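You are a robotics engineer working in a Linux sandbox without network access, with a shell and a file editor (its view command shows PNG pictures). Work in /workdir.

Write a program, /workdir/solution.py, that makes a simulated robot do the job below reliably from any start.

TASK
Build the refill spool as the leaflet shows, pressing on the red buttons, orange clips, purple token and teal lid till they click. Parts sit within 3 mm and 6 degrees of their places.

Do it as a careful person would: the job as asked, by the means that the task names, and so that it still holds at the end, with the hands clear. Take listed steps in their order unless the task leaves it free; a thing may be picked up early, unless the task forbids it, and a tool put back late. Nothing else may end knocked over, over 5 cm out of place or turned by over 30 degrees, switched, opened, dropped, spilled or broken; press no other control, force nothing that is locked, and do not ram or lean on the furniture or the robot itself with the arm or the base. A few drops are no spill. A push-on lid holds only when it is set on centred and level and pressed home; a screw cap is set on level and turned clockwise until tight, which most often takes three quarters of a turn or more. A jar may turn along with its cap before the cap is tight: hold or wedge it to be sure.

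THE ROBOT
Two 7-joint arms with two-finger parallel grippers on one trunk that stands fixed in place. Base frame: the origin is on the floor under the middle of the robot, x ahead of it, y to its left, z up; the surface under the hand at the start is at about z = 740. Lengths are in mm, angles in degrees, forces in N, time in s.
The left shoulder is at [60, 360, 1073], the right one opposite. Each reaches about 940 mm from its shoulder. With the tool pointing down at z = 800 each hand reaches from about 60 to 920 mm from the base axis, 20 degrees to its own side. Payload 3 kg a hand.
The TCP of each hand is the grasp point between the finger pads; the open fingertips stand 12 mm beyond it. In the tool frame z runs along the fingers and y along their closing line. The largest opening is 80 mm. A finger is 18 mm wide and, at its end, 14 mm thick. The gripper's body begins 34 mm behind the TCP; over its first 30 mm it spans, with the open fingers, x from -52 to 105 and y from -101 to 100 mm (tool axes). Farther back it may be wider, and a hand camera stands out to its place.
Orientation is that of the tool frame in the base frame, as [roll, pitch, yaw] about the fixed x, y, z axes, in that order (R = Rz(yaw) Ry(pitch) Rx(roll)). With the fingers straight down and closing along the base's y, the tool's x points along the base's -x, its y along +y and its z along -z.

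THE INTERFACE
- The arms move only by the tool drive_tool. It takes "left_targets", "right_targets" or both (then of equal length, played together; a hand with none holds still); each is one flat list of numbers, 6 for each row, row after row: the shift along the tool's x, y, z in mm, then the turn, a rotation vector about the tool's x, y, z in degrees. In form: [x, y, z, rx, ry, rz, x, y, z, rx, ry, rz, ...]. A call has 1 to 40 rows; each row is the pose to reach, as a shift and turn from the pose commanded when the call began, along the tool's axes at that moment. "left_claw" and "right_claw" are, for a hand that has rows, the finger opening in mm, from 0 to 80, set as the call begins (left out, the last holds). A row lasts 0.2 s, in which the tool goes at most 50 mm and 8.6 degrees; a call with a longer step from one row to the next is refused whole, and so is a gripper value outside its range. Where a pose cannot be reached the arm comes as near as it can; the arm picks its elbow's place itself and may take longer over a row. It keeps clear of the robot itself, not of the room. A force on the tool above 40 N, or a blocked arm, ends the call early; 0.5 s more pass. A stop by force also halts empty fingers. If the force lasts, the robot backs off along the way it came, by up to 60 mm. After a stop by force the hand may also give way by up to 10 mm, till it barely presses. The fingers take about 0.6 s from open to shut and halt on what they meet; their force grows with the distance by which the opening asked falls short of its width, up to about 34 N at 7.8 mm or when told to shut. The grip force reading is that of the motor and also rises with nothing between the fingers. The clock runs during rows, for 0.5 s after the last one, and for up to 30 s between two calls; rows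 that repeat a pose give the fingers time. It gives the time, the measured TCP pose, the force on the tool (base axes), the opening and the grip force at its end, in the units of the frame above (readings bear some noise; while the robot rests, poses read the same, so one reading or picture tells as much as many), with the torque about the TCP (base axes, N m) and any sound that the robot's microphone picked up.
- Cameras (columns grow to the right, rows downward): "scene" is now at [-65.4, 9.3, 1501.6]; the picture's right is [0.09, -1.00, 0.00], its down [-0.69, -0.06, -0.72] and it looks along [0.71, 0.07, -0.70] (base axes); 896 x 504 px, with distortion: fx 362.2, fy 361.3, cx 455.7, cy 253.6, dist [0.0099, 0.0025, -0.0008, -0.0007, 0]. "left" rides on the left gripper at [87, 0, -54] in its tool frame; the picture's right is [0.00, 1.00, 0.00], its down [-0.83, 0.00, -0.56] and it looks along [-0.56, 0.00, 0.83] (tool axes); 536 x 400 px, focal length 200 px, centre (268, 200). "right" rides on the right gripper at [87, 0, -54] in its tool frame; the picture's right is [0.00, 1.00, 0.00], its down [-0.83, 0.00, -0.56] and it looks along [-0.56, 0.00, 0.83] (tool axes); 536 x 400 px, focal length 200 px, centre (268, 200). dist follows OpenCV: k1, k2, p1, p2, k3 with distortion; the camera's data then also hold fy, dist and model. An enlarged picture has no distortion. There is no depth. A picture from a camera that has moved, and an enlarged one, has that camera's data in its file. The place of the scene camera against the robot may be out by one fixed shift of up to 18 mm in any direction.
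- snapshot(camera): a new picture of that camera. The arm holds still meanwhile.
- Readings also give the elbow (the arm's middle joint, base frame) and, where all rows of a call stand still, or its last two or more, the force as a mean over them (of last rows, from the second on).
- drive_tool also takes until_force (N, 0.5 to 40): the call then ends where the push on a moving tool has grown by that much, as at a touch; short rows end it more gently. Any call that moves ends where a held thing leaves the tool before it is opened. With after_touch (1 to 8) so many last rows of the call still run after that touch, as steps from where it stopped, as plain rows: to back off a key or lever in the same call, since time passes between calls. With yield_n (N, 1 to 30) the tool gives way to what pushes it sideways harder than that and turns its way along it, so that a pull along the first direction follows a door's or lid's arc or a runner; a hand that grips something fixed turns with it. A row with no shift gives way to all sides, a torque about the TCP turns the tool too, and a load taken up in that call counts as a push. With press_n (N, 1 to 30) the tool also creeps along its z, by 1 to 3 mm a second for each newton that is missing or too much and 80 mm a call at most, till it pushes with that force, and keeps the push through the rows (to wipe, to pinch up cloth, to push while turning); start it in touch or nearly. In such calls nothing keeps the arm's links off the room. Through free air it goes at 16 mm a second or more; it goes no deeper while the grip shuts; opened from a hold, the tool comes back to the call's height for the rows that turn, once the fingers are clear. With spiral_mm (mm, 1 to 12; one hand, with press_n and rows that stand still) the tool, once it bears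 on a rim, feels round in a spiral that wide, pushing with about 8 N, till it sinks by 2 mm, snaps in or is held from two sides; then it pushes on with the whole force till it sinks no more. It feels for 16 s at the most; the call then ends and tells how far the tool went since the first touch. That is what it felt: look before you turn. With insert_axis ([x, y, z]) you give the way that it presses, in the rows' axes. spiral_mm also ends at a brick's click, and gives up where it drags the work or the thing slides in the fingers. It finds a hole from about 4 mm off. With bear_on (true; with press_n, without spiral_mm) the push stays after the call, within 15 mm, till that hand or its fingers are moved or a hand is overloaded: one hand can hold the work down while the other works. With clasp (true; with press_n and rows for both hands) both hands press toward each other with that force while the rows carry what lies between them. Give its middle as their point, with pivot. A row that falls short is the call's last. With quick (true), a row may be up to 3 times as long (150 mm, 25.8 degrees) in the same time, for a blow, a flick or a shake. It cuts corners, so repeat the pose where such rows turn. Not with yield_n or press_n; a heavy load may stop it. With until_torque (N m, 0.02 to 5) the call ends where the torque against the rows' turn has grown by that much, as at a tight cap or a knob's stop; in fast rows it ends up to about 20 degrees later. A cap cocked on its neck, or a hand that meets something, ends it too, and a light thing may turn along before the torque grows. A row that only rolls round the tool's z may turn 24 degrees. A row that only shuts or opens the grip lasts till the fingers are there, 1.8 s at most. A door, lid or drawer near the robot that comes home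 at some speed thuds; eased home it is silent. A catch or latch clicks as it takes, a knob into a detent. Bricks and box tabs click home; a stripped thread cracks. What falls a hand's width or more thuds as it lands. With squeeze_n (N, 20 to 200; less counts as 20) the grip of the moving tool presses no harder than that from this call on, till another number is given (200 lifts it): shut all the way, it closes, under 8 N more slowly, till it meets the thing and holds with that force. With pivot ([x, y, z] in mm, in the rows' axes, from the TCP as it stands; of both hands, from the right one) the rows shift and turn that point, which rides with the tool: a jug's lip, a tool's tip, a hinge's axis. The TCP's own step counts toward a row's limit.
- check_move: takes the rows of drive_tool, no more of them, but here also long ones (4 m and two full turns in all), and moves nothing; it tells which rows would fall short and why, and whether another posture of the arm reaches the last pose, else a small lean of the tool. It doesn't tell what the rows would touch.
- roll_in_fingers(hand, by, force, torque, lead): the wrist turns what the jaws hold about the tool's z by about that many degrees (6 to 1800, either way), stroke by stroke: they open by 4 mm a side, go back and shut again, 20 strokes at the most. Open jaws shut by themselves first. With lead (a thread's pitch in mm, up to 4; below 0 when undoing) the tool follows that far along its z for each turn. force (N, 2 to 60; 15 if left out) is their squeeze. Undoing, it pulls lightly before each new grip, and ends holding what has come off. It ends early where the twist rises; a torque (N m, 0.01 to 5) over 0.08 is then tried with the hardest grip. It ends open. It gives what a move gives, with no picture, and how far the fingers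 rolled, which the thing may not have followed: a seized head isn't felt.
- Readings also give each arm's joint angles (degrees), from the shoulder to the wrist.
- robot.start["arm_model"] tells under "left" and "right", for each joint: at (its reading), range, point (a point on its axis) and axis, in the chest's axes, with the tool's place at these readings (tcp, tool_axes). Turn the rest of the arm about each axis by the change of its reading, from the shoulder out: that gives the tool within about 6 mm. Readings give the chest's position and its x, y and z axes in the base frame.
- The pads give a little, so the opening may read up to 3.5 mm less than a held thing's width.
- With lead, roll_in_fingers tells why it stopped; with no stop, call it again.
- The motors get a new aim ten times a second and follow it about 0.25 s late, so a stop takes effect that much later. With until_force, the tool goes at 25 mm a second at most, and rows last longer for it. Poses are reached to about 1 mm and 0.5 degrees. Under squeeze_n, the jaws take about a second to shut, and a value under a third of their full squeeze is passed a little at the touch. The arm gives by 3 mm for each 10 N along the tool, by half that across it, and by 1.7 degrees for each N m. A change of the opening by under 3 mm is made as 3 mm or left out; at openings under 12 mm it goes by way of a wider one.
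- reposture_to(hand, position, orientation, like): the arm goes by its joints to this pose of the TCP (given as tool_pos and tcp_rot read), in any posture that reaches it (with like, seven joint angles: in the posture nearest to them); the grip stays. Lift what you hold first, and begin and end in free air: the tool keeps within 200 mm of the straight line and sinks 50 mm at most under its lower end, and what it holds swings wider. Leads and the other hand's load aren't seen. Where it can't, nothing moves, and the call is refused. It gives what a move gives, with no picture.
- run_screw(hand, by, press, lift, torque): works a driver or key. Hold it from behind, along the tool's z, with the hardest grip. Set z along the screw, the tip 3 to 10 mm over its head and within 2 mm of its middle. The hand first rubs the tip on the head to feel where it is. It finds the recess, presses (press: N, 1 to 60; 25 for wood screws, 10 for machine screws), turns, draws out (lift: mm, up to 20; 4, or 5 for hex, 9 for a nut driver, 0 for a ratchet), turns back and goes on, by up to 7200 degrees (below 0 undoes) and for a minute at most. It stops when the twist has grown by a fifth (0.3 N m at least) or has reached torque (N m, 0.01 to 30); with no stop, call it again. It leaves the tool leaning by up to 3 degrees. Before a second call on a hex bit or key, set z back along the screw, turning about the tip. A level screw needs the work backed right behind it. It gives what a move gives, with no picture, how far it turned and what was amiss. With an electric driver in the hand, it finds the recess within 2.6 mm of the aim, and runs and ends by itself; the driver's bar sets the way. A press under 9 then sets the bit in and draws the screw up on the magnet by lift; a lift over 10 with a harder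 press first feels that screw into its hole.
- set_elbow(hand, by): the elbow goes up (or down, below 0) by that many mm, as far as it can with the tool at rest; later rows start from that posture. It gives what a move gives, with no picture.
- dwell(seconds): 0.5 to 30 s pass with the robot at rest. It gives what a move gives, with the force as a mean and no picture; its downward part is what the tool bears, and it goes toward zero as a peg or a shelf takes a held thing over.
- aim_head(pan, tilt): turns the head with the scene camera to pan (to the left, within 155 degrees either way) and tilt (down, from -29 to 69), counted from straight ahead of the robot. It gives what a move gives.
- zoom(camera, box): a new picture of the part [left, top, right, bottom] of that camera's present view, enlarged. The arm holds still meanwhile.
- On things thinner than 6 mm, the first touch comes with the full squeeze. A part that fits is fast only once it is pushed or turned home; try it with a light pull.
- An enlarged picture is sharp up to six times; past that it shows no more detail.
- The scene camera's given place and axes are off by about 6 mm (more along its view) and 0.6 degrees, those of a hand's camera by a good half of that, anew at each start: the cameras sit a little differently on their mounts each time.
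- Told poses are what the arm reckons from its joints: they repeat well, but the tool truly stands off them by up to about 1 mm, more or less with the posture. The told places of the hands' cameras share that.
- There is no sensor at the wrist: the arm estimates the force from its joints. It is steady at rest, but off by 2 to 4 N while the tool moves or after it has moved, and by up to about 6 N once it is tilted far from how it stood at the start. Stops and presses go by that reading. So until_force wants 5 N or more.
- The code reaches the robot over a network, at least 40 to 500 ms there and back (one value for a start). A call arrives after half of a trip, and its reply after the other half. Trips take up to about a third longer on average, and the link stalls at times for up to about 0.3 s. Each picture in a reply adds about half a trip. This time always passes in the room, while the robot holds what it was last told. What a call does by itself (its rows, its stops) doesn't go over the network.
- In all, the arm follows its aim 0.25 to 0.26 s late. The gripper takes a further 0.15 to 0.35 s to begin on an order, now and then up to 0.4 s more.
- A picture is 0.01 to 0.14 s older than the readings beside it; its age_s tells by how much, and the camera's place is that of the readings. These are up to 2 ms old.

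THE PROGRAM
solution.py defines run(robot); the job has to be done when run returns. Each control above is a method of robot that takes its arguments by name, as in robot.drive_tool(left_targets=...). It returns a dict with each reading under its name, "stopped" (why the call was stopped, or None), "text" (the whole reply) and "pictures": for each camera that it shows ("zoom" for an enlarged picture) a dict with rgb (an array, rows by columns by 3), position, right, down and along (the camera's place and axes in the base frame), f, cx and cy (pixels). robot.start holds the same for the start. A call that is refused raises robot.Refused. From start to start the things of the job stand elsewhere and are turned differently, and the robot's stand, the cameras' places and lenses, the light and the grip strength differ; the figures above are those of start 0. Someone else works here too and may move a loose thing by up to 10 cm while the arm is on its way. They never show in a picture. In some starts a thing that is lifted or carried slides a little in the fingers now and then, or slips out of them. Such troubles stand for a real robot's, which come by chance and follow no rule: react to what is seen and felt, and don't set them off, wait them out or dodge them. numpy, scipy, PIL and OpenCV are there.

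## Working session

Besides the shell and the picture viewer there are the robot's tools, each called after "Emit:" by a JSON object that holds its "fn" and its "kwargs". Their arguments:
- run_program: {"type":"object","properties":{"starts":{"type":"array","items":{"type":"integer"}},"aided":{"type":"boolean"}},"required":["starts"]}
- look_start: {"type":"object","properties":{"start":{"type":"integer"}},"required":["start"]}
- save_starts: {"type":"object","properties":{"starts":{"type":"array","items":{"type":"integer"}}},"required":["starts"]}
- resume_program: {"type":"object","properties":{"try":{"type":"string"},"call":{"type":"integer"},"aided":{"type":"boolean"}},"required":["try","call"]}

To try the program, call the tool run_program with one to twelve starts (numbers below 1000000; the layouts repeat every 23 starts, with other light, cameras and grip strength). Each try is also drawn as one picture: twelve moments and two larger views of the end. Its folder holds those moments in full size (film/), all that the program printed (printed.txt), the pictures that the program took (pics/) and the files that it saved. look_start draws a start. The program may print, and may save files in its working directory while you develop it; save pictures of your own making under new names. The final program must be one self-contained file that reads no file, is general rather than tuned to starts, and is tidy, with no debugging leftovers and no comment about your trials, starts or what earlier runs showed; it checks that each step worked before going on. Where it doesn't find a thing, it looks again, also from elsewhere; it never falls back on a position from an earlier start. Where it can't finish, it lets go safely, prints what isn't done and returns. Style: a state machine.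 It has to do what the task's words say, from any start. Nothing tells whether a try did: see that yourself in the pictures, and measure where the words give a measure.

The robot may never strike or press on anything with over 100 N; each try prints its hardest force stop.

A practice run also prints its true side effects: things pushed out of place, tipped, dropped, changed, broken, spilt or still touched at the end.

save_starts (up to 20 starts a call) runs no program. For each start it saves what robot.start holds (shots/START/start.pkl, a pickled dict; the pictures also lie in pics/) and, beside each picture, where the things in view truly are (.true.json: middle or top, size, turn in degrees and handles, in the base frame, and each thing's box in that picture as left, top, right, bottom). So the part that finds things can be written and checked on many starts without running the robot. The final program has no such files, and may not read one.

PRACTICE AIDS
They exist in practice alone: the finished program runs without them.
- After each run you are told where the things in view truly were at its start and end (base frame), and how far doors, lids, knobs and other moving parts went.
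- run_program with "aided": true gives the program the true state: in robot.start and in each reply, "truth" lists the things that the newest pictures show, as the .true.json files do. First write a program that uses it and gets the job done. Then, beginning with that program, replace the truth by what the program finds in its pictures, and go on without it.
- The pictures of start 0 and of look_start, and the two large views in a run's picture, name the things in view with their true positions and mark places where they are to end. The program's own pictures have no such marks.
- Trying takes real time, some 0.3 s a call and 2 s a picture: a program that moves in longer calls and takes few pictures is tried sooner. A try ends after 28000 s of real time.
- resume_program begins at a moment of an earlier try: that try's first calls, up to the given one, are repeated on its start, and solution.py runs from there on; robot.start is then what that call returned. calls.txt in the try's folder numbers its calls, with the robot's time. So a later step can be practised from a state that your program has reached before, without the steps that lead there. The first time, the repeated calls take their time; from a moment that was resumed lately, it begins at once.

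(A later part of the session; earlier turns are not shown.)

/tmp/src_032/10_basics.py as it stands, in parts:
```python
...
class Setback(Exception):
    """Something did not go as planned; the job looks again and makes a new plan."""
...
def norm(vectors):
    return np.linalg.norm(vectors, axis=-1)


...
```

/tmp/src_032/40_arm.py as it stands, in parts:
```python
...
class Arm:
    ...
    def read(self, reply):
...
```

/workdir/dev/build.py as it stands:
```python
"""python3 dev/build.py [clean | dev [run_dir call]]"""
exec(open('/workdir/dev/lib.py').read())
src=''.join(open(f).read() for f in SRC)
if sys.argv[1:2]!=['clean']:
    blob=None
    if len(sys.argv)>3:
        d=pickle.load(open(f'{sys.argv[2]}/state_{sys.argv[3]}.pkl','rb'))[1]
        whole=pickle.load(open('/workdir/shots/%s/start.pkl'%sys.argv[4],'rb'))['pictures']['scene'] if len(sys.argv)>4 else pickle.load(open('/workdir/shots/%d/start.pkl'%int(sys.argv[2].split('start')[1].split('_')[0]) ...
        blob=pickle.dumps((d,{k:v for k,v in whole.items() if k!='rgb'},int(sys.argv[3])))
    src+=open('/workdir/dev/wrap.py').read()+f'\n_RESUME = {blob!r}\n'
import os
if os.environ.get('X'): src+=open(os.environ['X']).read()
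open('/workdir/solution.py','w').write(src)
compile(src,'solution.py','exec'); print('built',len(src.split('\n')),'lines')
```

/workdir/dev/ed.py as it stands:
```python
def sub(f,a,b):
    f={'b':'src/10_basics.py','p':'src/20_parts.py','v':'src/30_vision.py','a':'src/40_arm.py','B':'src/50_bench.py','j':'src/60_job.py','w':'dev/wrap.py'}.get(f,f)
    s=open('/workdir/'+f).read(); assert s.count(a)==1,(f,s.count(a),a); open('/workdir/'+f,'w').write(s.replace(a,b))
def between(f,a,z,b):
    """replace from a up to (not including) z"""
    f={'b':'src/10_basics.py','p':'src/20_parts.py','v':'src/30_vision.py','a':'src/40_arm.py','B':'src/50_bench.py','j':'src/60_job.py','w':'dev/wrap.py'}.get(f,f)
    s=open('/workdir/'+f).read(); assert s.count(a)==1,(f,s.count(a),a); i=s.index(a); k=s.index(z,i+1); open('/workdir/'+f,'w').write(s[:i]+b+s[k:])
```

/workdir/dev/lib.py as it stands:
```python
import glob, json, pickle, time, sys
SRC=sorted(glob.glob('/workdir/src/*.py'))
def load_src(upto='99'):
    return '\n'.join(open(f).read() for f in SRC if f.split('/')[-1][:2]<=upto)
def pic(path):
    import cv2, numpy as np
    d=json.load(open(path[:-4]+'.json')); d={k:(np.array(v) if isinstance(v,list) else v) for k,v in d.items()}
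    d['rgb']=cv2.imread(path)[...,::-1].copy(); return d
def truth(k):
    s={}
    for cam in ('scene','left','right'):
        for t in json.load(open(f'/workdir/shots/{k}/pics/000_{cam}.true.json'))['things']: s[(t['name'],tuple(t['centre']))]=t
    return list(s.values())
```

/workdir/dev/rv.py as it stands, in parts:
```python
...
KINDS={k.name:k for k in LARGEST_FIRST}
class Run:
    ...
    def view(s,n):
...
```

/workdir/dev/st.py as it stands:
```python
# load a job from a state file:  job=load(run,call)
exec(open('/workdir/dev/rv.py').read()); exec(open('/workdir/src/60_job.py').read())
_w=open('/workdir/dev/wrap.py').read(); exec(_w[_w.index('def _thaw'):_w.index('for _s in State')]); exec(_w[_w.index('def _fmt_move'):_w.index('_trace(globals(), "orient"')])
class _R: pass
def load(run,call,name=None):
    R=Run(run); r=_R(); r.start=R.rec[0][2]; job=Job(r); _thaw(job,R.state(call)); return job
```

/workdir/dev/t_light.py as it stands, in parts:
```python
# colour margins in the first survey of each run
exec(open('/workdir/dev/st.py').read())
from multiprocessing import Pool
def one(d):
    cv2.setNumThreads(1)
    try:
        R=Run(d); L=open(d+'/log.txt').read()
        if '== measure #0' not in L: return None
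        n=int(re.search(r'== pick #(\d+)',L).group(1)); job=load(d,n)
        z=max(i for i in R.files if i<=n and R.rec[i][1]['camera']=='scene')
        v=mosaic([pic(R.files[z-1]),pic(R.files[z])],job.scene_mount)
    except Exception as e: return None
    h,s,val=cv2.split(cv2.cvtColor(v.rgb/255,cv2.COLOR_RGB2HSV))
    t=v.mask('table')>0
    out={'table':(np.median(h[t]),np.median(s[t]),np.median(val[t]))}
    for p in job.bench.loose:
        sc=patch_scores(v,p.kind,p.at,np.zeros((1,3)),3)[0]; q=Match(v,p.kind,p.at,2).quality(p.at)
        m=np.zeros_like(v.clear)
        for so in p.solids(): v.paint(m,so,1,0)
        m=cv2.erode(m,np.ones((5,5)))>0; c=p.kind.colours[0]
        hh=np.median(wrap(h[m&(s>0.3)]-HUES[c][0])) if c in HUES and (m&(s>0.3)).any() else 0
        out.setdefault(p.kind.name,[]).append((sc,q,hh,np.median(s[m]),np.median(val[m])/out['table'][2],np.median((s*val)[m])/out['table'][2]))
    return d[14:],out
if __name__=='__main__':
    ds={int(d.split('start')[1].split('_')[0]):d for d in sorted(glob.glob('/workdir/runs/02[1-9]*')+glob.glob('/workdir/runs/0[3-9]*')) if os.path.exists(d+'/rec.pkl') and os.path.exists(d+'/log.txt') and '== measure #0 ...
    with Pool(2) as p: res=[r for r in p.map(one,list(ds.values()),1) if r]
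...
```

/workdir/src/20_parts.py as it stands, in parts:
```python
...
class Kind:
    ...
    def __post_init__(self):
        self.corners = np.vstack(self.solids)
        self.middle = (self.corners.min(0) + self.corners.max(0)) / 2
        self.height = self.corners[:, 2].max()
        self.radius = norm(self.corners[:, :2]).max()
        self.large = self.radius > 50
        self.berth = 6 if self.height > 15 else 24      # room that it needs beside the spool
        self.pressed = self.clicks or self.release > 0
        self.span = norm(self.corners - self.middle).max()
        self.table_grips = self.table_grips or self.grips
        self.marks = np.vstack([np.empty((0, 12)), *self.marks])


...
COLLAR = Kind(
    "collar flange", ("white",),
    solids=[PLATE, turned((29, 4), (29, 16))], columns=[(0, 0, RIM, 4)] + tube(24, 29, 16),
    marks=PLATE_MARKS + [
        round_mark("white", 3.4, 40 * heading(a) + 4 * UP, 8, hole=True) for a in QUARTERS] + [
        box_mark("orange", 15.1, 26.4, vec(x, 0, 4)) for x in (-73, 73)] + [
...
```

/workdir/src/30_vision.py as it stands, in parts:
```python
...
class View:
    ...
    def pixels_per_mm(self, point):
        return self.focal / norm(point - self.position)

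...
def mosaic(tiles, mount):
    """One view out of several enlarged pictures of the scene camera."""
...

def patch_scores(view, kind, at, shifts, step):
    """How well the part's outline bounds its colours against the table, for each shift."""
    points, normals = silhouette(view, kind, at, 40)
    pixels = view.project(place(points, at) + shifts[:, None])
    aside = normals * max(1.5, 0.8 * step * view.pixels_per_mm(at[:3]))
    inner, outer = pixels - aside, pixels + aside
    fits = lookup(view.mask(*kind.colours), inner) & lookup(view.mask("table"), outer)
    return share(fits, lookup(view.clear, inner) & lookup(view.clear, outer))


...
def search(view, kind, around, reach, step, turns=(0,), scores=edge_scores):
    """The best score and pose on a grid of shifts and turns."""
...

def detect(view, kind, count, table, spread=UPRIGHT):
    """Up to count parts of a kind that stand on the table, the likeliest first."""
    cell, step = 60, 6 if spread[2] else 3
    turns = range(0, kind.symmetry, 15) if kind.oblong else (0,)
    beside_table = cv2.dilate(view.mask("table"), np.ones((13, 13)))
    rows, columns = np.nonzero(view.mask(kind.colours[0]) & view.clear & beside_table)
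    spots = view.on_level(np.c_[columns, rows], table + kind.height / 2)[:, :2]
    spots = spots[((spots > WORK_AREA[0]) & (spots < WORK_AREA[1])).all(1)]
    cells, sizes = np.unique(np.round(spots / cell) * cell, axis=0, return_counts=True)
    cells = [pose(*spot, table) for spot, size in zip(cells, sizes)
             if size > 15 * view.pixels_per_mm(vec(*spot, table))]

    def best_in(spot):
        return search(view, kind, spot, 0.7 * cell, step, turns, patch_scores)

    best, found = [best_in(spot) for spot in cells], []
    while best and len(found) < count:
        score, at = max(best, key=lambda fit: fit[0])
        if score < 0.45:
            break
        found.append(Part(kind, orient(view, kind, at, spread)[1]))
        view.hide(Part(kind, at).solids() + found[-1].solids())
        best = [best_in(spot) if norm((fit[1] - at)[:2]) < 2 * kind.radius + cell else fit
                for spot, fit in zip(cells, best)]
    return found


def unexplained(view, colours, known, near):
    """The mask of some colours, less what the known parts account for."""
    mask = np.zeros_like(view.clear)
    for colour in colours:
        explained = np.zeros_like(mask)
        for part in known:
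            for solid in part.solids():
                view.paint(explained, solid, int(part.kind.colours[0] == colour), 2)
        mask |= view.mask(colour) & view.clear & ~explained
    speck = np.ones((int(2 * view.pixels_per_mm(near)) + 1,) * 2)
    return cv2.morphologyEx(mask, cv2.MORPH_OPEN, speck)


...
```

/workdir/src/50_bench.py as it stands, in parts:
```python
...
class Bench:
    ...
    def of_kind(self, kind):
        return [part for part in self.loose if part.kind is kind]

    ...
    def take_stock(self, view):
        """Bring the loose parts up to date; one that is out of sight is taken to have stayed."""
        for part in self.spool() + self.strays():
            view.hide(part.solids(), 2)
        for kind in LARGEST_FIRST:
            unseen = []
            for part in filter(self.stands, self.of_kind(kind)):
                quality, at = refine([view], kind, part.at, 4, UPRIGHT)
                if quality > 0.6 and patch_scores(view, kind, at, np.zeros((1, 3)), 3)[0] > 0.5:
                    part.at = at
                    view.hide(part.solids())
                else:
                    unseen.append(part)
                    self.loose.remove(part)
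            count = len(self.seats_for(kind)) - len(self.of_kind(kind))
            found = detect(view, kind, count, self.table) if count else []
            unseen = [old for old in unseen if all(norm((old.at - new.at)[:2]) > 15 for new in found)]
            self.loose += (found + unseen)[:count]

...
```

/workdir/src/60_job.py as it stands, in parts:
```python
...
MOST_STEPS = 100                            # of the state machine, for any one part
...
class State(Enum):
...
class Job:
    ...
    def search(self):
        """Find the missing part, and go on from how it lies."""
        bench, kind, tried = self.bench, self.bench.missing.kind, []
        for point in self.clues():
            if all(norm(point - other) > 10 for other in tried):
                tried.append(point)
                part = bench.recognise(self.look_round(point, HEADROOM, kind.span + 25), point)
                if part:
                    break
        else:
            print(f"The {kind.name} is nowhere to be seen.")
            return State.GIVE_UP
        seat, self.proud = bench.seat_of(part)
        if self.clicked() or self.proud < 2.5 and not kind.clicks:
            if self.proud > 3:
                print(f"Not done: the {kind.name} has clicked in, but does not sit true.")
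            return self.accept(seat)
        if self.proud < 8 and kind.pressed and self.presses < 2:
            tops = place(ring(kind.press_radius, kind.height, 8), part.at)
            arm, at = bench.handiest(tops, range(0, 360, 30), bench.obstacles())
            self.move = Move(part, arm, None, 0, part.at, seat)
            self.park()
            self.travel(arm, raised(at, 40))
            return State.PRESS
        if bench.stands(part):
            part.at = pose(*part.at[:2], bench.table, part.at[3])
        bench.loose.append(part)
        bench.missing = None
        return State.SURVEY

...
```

View /tmp/c.png

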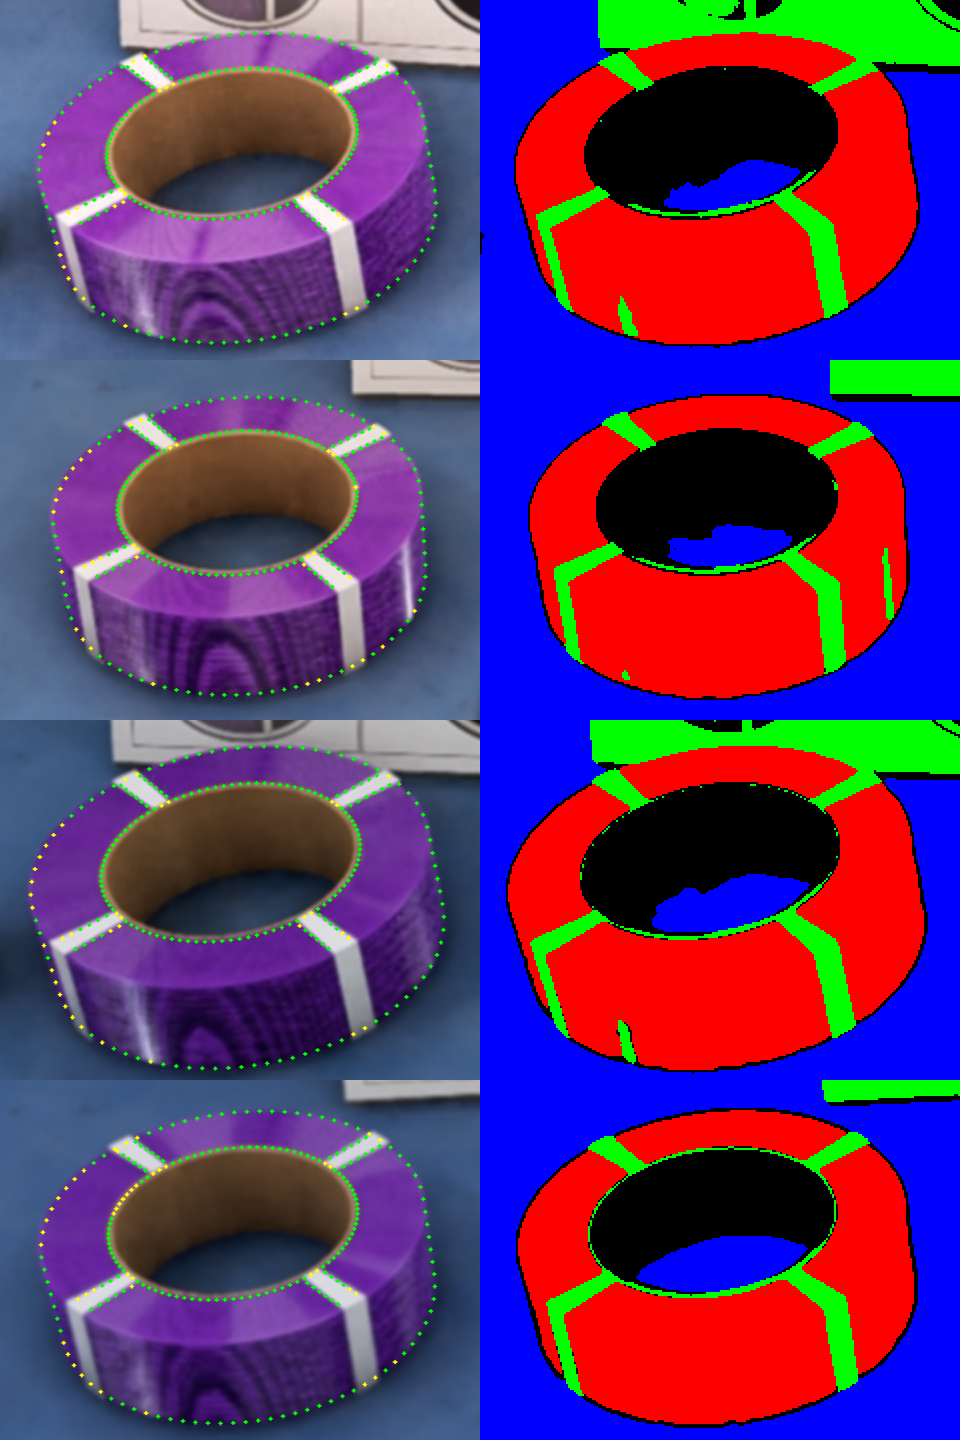

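```bash
cd /workdir && cat > /tmp/e5.py <<'EOF'
exec(open('/workdir/dev/ed.py').read())
sub('p','''        self.pressed = self''','''        self.grain = 6 if self.large else 3             # of the grid on which it is looked for
        self.pressed = self''')
sub('v','''    cell, step = 60, 6 if spread[2] else 3
''','''    cell = 60
''')
sub('v','search(view, kind, spot, 0.7 * cell, step, turns, patch_scores)','search(view, kind, spot, 0.7 * cell, kind.grain, turns, patch_scores)')
sub('B','''                if quality > 0.6 and patch_scores(view, kind, at, np.zeros((1, 3)), 3)[0] > 0.5:
''','''                if quality > 0.6 and patch_scores(view, kind, at, np.zeros((1, 3)), kind.grain) > 0.5:
''')
EOF
python3 /tmp/e5.py; cat > dev/t_detect.py <<'EOF'
# scores at which detect finds each part, and the best one left over
import sys
_src=open('/workdir/dev/st.py').read(); exec(_src)
_v=open('/workdir/src/30_vision.py').read(); _d=_v[_v.index('def detect'):_v.index('def unexplained')]
SC=[]
exec(_d.replace("        if score < 0.45:","        SC.append((kind.name,len(found),score))\n        if score < 0.45:").replace("    return found","    SC.append((kind.name,-1,max([f[0] for f in best]+[0])))\n    return found"))
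from multiprocessing import Pool
def one(d):
    cv2.setNumThreads(1); R=Run(d); L=open(d+'/log.txt').read()
    try: n=int(re.search(r'== pick #(\d+)',L).group(1)); job=load(d,n)
    except Exception: return None
    z=max(i for i in R.files if i<=n and R.rec[i][1]['camera']=='scene')
    v=mosaic([pic(R.files[z-1]),pic(R.files[z])],job.scene_mount)
    b=job.bench; old=b.loose; b.loose=b.of_kind(COLLAR); SC.clear(); b.take_stock(v)
    err=max(min([norm((p.at-o.at)[:2]) for p in b.of_kind(o.kind)]+[999]) for o in old)
    return d[14:],list(SC),err
if __name__=='__main__':
    ds={int(d.split('start')[1].split('_')[0]):d for d in sorted(glob.glob('/workdir/runs/02[1-9]*')+glob.glob('/workdir/runs/0[3-9]*')) if os.path.exists(d+'/log.txt') and '== measure #0' in open(d+'/log.txt').read()}
    with Pool(2) as p: res=[r for r in p.map(one,list(ds.values()),1) if r]
    print(len(res),'worst',sorted([(round(r[2],1),r[0]) for r in res])[-4:])
    for k in KINDS:
        t=sorted((round(s,2),r[0]) for r in res for n,i,s in r[1] if n==k and i>=0); f=sorted((round(s,2),r[0]) for r in res for n,i,s in r[1] if n==k and i<0)
        print(k,[(float(a),b[4:]) for a,b in t[:4]],' left over',[(float(a),b[4:]) for a,b in f[-3:]])
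EOF
time OMP_NUM_THREADS=1 python3 dev/t_detect.py
```

```text
51 worst [(np.float64(0.5), '024_start33'), (np.float64(0.5), '028_start92'), (np.float64(0.5), '029_start96'), (np.float64(0.5), '032_start102')]
collar flange []  left over []
refill coil [(0.65, 'start102'), (0.72, 'start56'), (0.75, 'start33'), (0.78, 'start79')]  left over [(0.2, 'start26'), (0.2, 'start32'), (0.43, 'start92')]
drier sleeve [(0.78, 'start97'), (0.8, 'start51'), (0.8, 'start116'), (0.8, 'start120')]  left over [(0.41, 'start120'), (0.44, 'start26'), (0.45, 'start27')]
vented lid [(0.72, 'start53'), (0.72, 'start76'), (0.8, 'start116'), (0.82, 'start26')]  left over [(0.0, 'start119'), (0.0, 'start120'), (0.0, 'start121')]
silica gel cartridge [(0.68, 'start56'), (0.75, 'start76'), (0.78, 'start33'), (0.82, 'start92')]  left over [(0.29, 'start56'), (0.3, 'start80'), (0.33, 'start33')]
lock button [(0.5, 'start57'), (0.5, 'start92'), (0.52, 'start52'), (0.55, 'start34')]  left over [(0.3, 'start46'), (0.3, 'start96'), (0.35, 'start95')]
purple token [(0.7, 'start102'), (0.75, 'start53'), (0.75, 'start75'), (0.75, 'start117')]  left over [(0.0, 'start120'), (0.0, 'start121'), (0.02, 'start72')]
strand clip [(0.49, 'start119'), (0.5, 'start74'), (0.51, 'start121'), (0.53, 'start51')]  left over [(0.0, 'start119'), (0.0, 'start120'), (0.0, 'start121')]
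hub stave [(0.62, 'start70'), (0.65, 'start50'), (0.69, 'start31'), (0.69, 'start103')]  left over [(0.33, 'start49'), (0.35, 'start103'), (0.36, 'start26')]
real	2m37.030s
user	5m4.946s
sys	0m0.733s
```

```bash
cd /workdir && cat > /tmp/e6.py <<'EOF'
exec(open('/workdir/dev/ed.py').read())
sub('v','''def patch_scores(view, kind, at, shifts, step):''','''def patch_scores(view, kind, at, shifts, step=0):''')
sub('v','''max(1.5, 0.8 * step * view.pixels_per_mm(at[:3]))''','''max(1.5, 0.8 * max(step, kind.grain) * view.pixels_per_mm(at[:3]))''')
sub('v','''        return search(view, kind, spot, 0.7 * cell, kind.grain, turns, patch_scores)
''','''        at = search(view, kind, spot, 0.7 * cell, kind.grain, turns, patch_scores)[1]
        return search(view, kind, at, kind.grain, kind.grain / 3, scores=patch_scores)
''')
sub('B','''patch_scores(view, kind, at, np.zeros((1, 3)), kind.grain) > 0.5''','''patch_scores(view, kind, at, np.zeros((1, 3)))[0] > 0.5''')
sub('v','''        if score < 0.45:''','''        if score < 0.5:''')
s=open('/workdir/dev/t_detect.py').read().replace('score < 0.45','score < 0.5'); open('/workdir/dev/t_detect.py','w').write(s)
EOF
python3 /tmp/e6.py; time OMP_NUM_THREADS=1 python3 dev/t_detect.py
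```

```text
51 worst [(np.float64(0.5), '028_start92'), (np.float64(0.5), '029_start96'), (np.float64(0.5), '032_start102'), (np.float64(0.5), '032_start103')]
collar flange []  left over []
refill coil [(0.75, 'start33'), (0.75, 'start56'), (0.75, 'start102'), (0.78, 'start79')]  left over [(0.2, 'start26'), (0.2, 'start100'), (0.43, 'start92')]
drier sleeve [(0.82, 'start47'), (0.82, 'start70'), (0.82, 'start93'), (0.82, 'start116')]  left over [(0.46, 'start53'), (0.48, 'start31'), (0.49, 'start51')]
vented lid [(0.85, 'start53'), (0.88, 'start102'), (0.92, 'start29'), (0.95, 'start76')]  left over [(0.0, 'start119'), (0.0, 'start120'), (0.0, 'start121')]
silica gel cartridge [(0.83, 'start56'), (0.85, 'start53'), (0.85, 'start92'), (0.88, 'start46')]  left over [(0.29, 'start56'), (0.3, 'start80'), (0.33, 'start33')]
lock button [(0.95, 'start47'), (0.95, 'start53'), (0.95, 'start102'), (0.98, 'start53')]  left over [(0.32, 'start96'), (0.32, 'start116'), (0.4, 'start121')]
purple token [(0.98, 'start102'), (1.0, 'start46'), (1.0, 'start47'), (1.0, 'start49')]  left over [(0.0, 'start120'), (0.0, 'start121'), (0.02, 'start72')]
strand clip [(0.54, 'start74'), (0.6, 'start117'), (0.6, 'start119'), (0.64, 'start49')]  left over [(0.0, 'start119'), (0.0, 'start120'), (0.0, 'start121')]
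hub stave [(0.65, 'start103'), (0.66, 'start50'), (0.71, 'start70'), (0.71, 'start77')]  left over [(0.33, 'start49'), (0.35, 'start103'), (0.36, 'start26')]
real	2m51.781s
user	5m25.002s
sys	0m0.681s
```

```bash
cd /workdir && cat > /tmp/e7.py <<'EOF'
exec(open('/workdir/dev/ed.py').read())
sub('v','''kind.grain / 3, scores=patch_scores)''','''kind.grain / 3, turns, patch_scores)''')
EOF
python3 /tmp/e7.py; time OMP_NUM_THREADS=1 python3 dev/t_detect.py | tail -3; OMP_NUM_THREADS=1 python3 dev/t_flange.py 0
```

```text
purple token [(0.98, 'start102'), (1.0, 'start46'), (1.0, 'start47'), (1.0, 'start49')]  left over [(0.0, 'start120'), (0.0, 'start121'), (0.02, 'start72')]
strand clip [(0.6, 'start117'), (0.64, 'start49'), (0.66, 'start47'), (0.67, 'start94')]  left over [(0.0, 'start119'), (0.0, 'start120'), (0.0, 'start121')]
hub stave [(0.65, 'start103'), (0.71, 'start70'), (0.71, 'start77'), (0.74, 'start75')]  left over [(0.33, 'start50'), (0.36, 'start26'), (0.36, 'start103')]
dz 0.0 33 runs; failed [] 
  mean [-3.06 -2.68 -0.08] sd [10.52  9.37  0.52] max [58.49 57.54  1.56] 
  worst [12.01 12.19 12.59 12.79 12.87 13.2  45.54 58.49] 
  few [] t 9.7
real	2m56.848s
user	5m43.696s
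sys	0m0.651s
```

```bash
cd /workdir && cat > /tmp/e8.py <<'EOF'
exec(open('/workdir/dev/ed.py').read())
sub('j','''            print(f"The {kind.name} is nowhere to be seen.")
            return State.GIVE_UP
''','''            bench.missing, self.steps = None, self.steps + MOST_STEPS // 2
            raise Setback(f"the {kind.name} is nowhere to be seen")
''')
EOF
python3 /tmp/e8.py; python3 dev/build.py dev; rm -rf /tmp/src_033; cp -r src /tmp/src_033
```

```text
built 2018 lines
```

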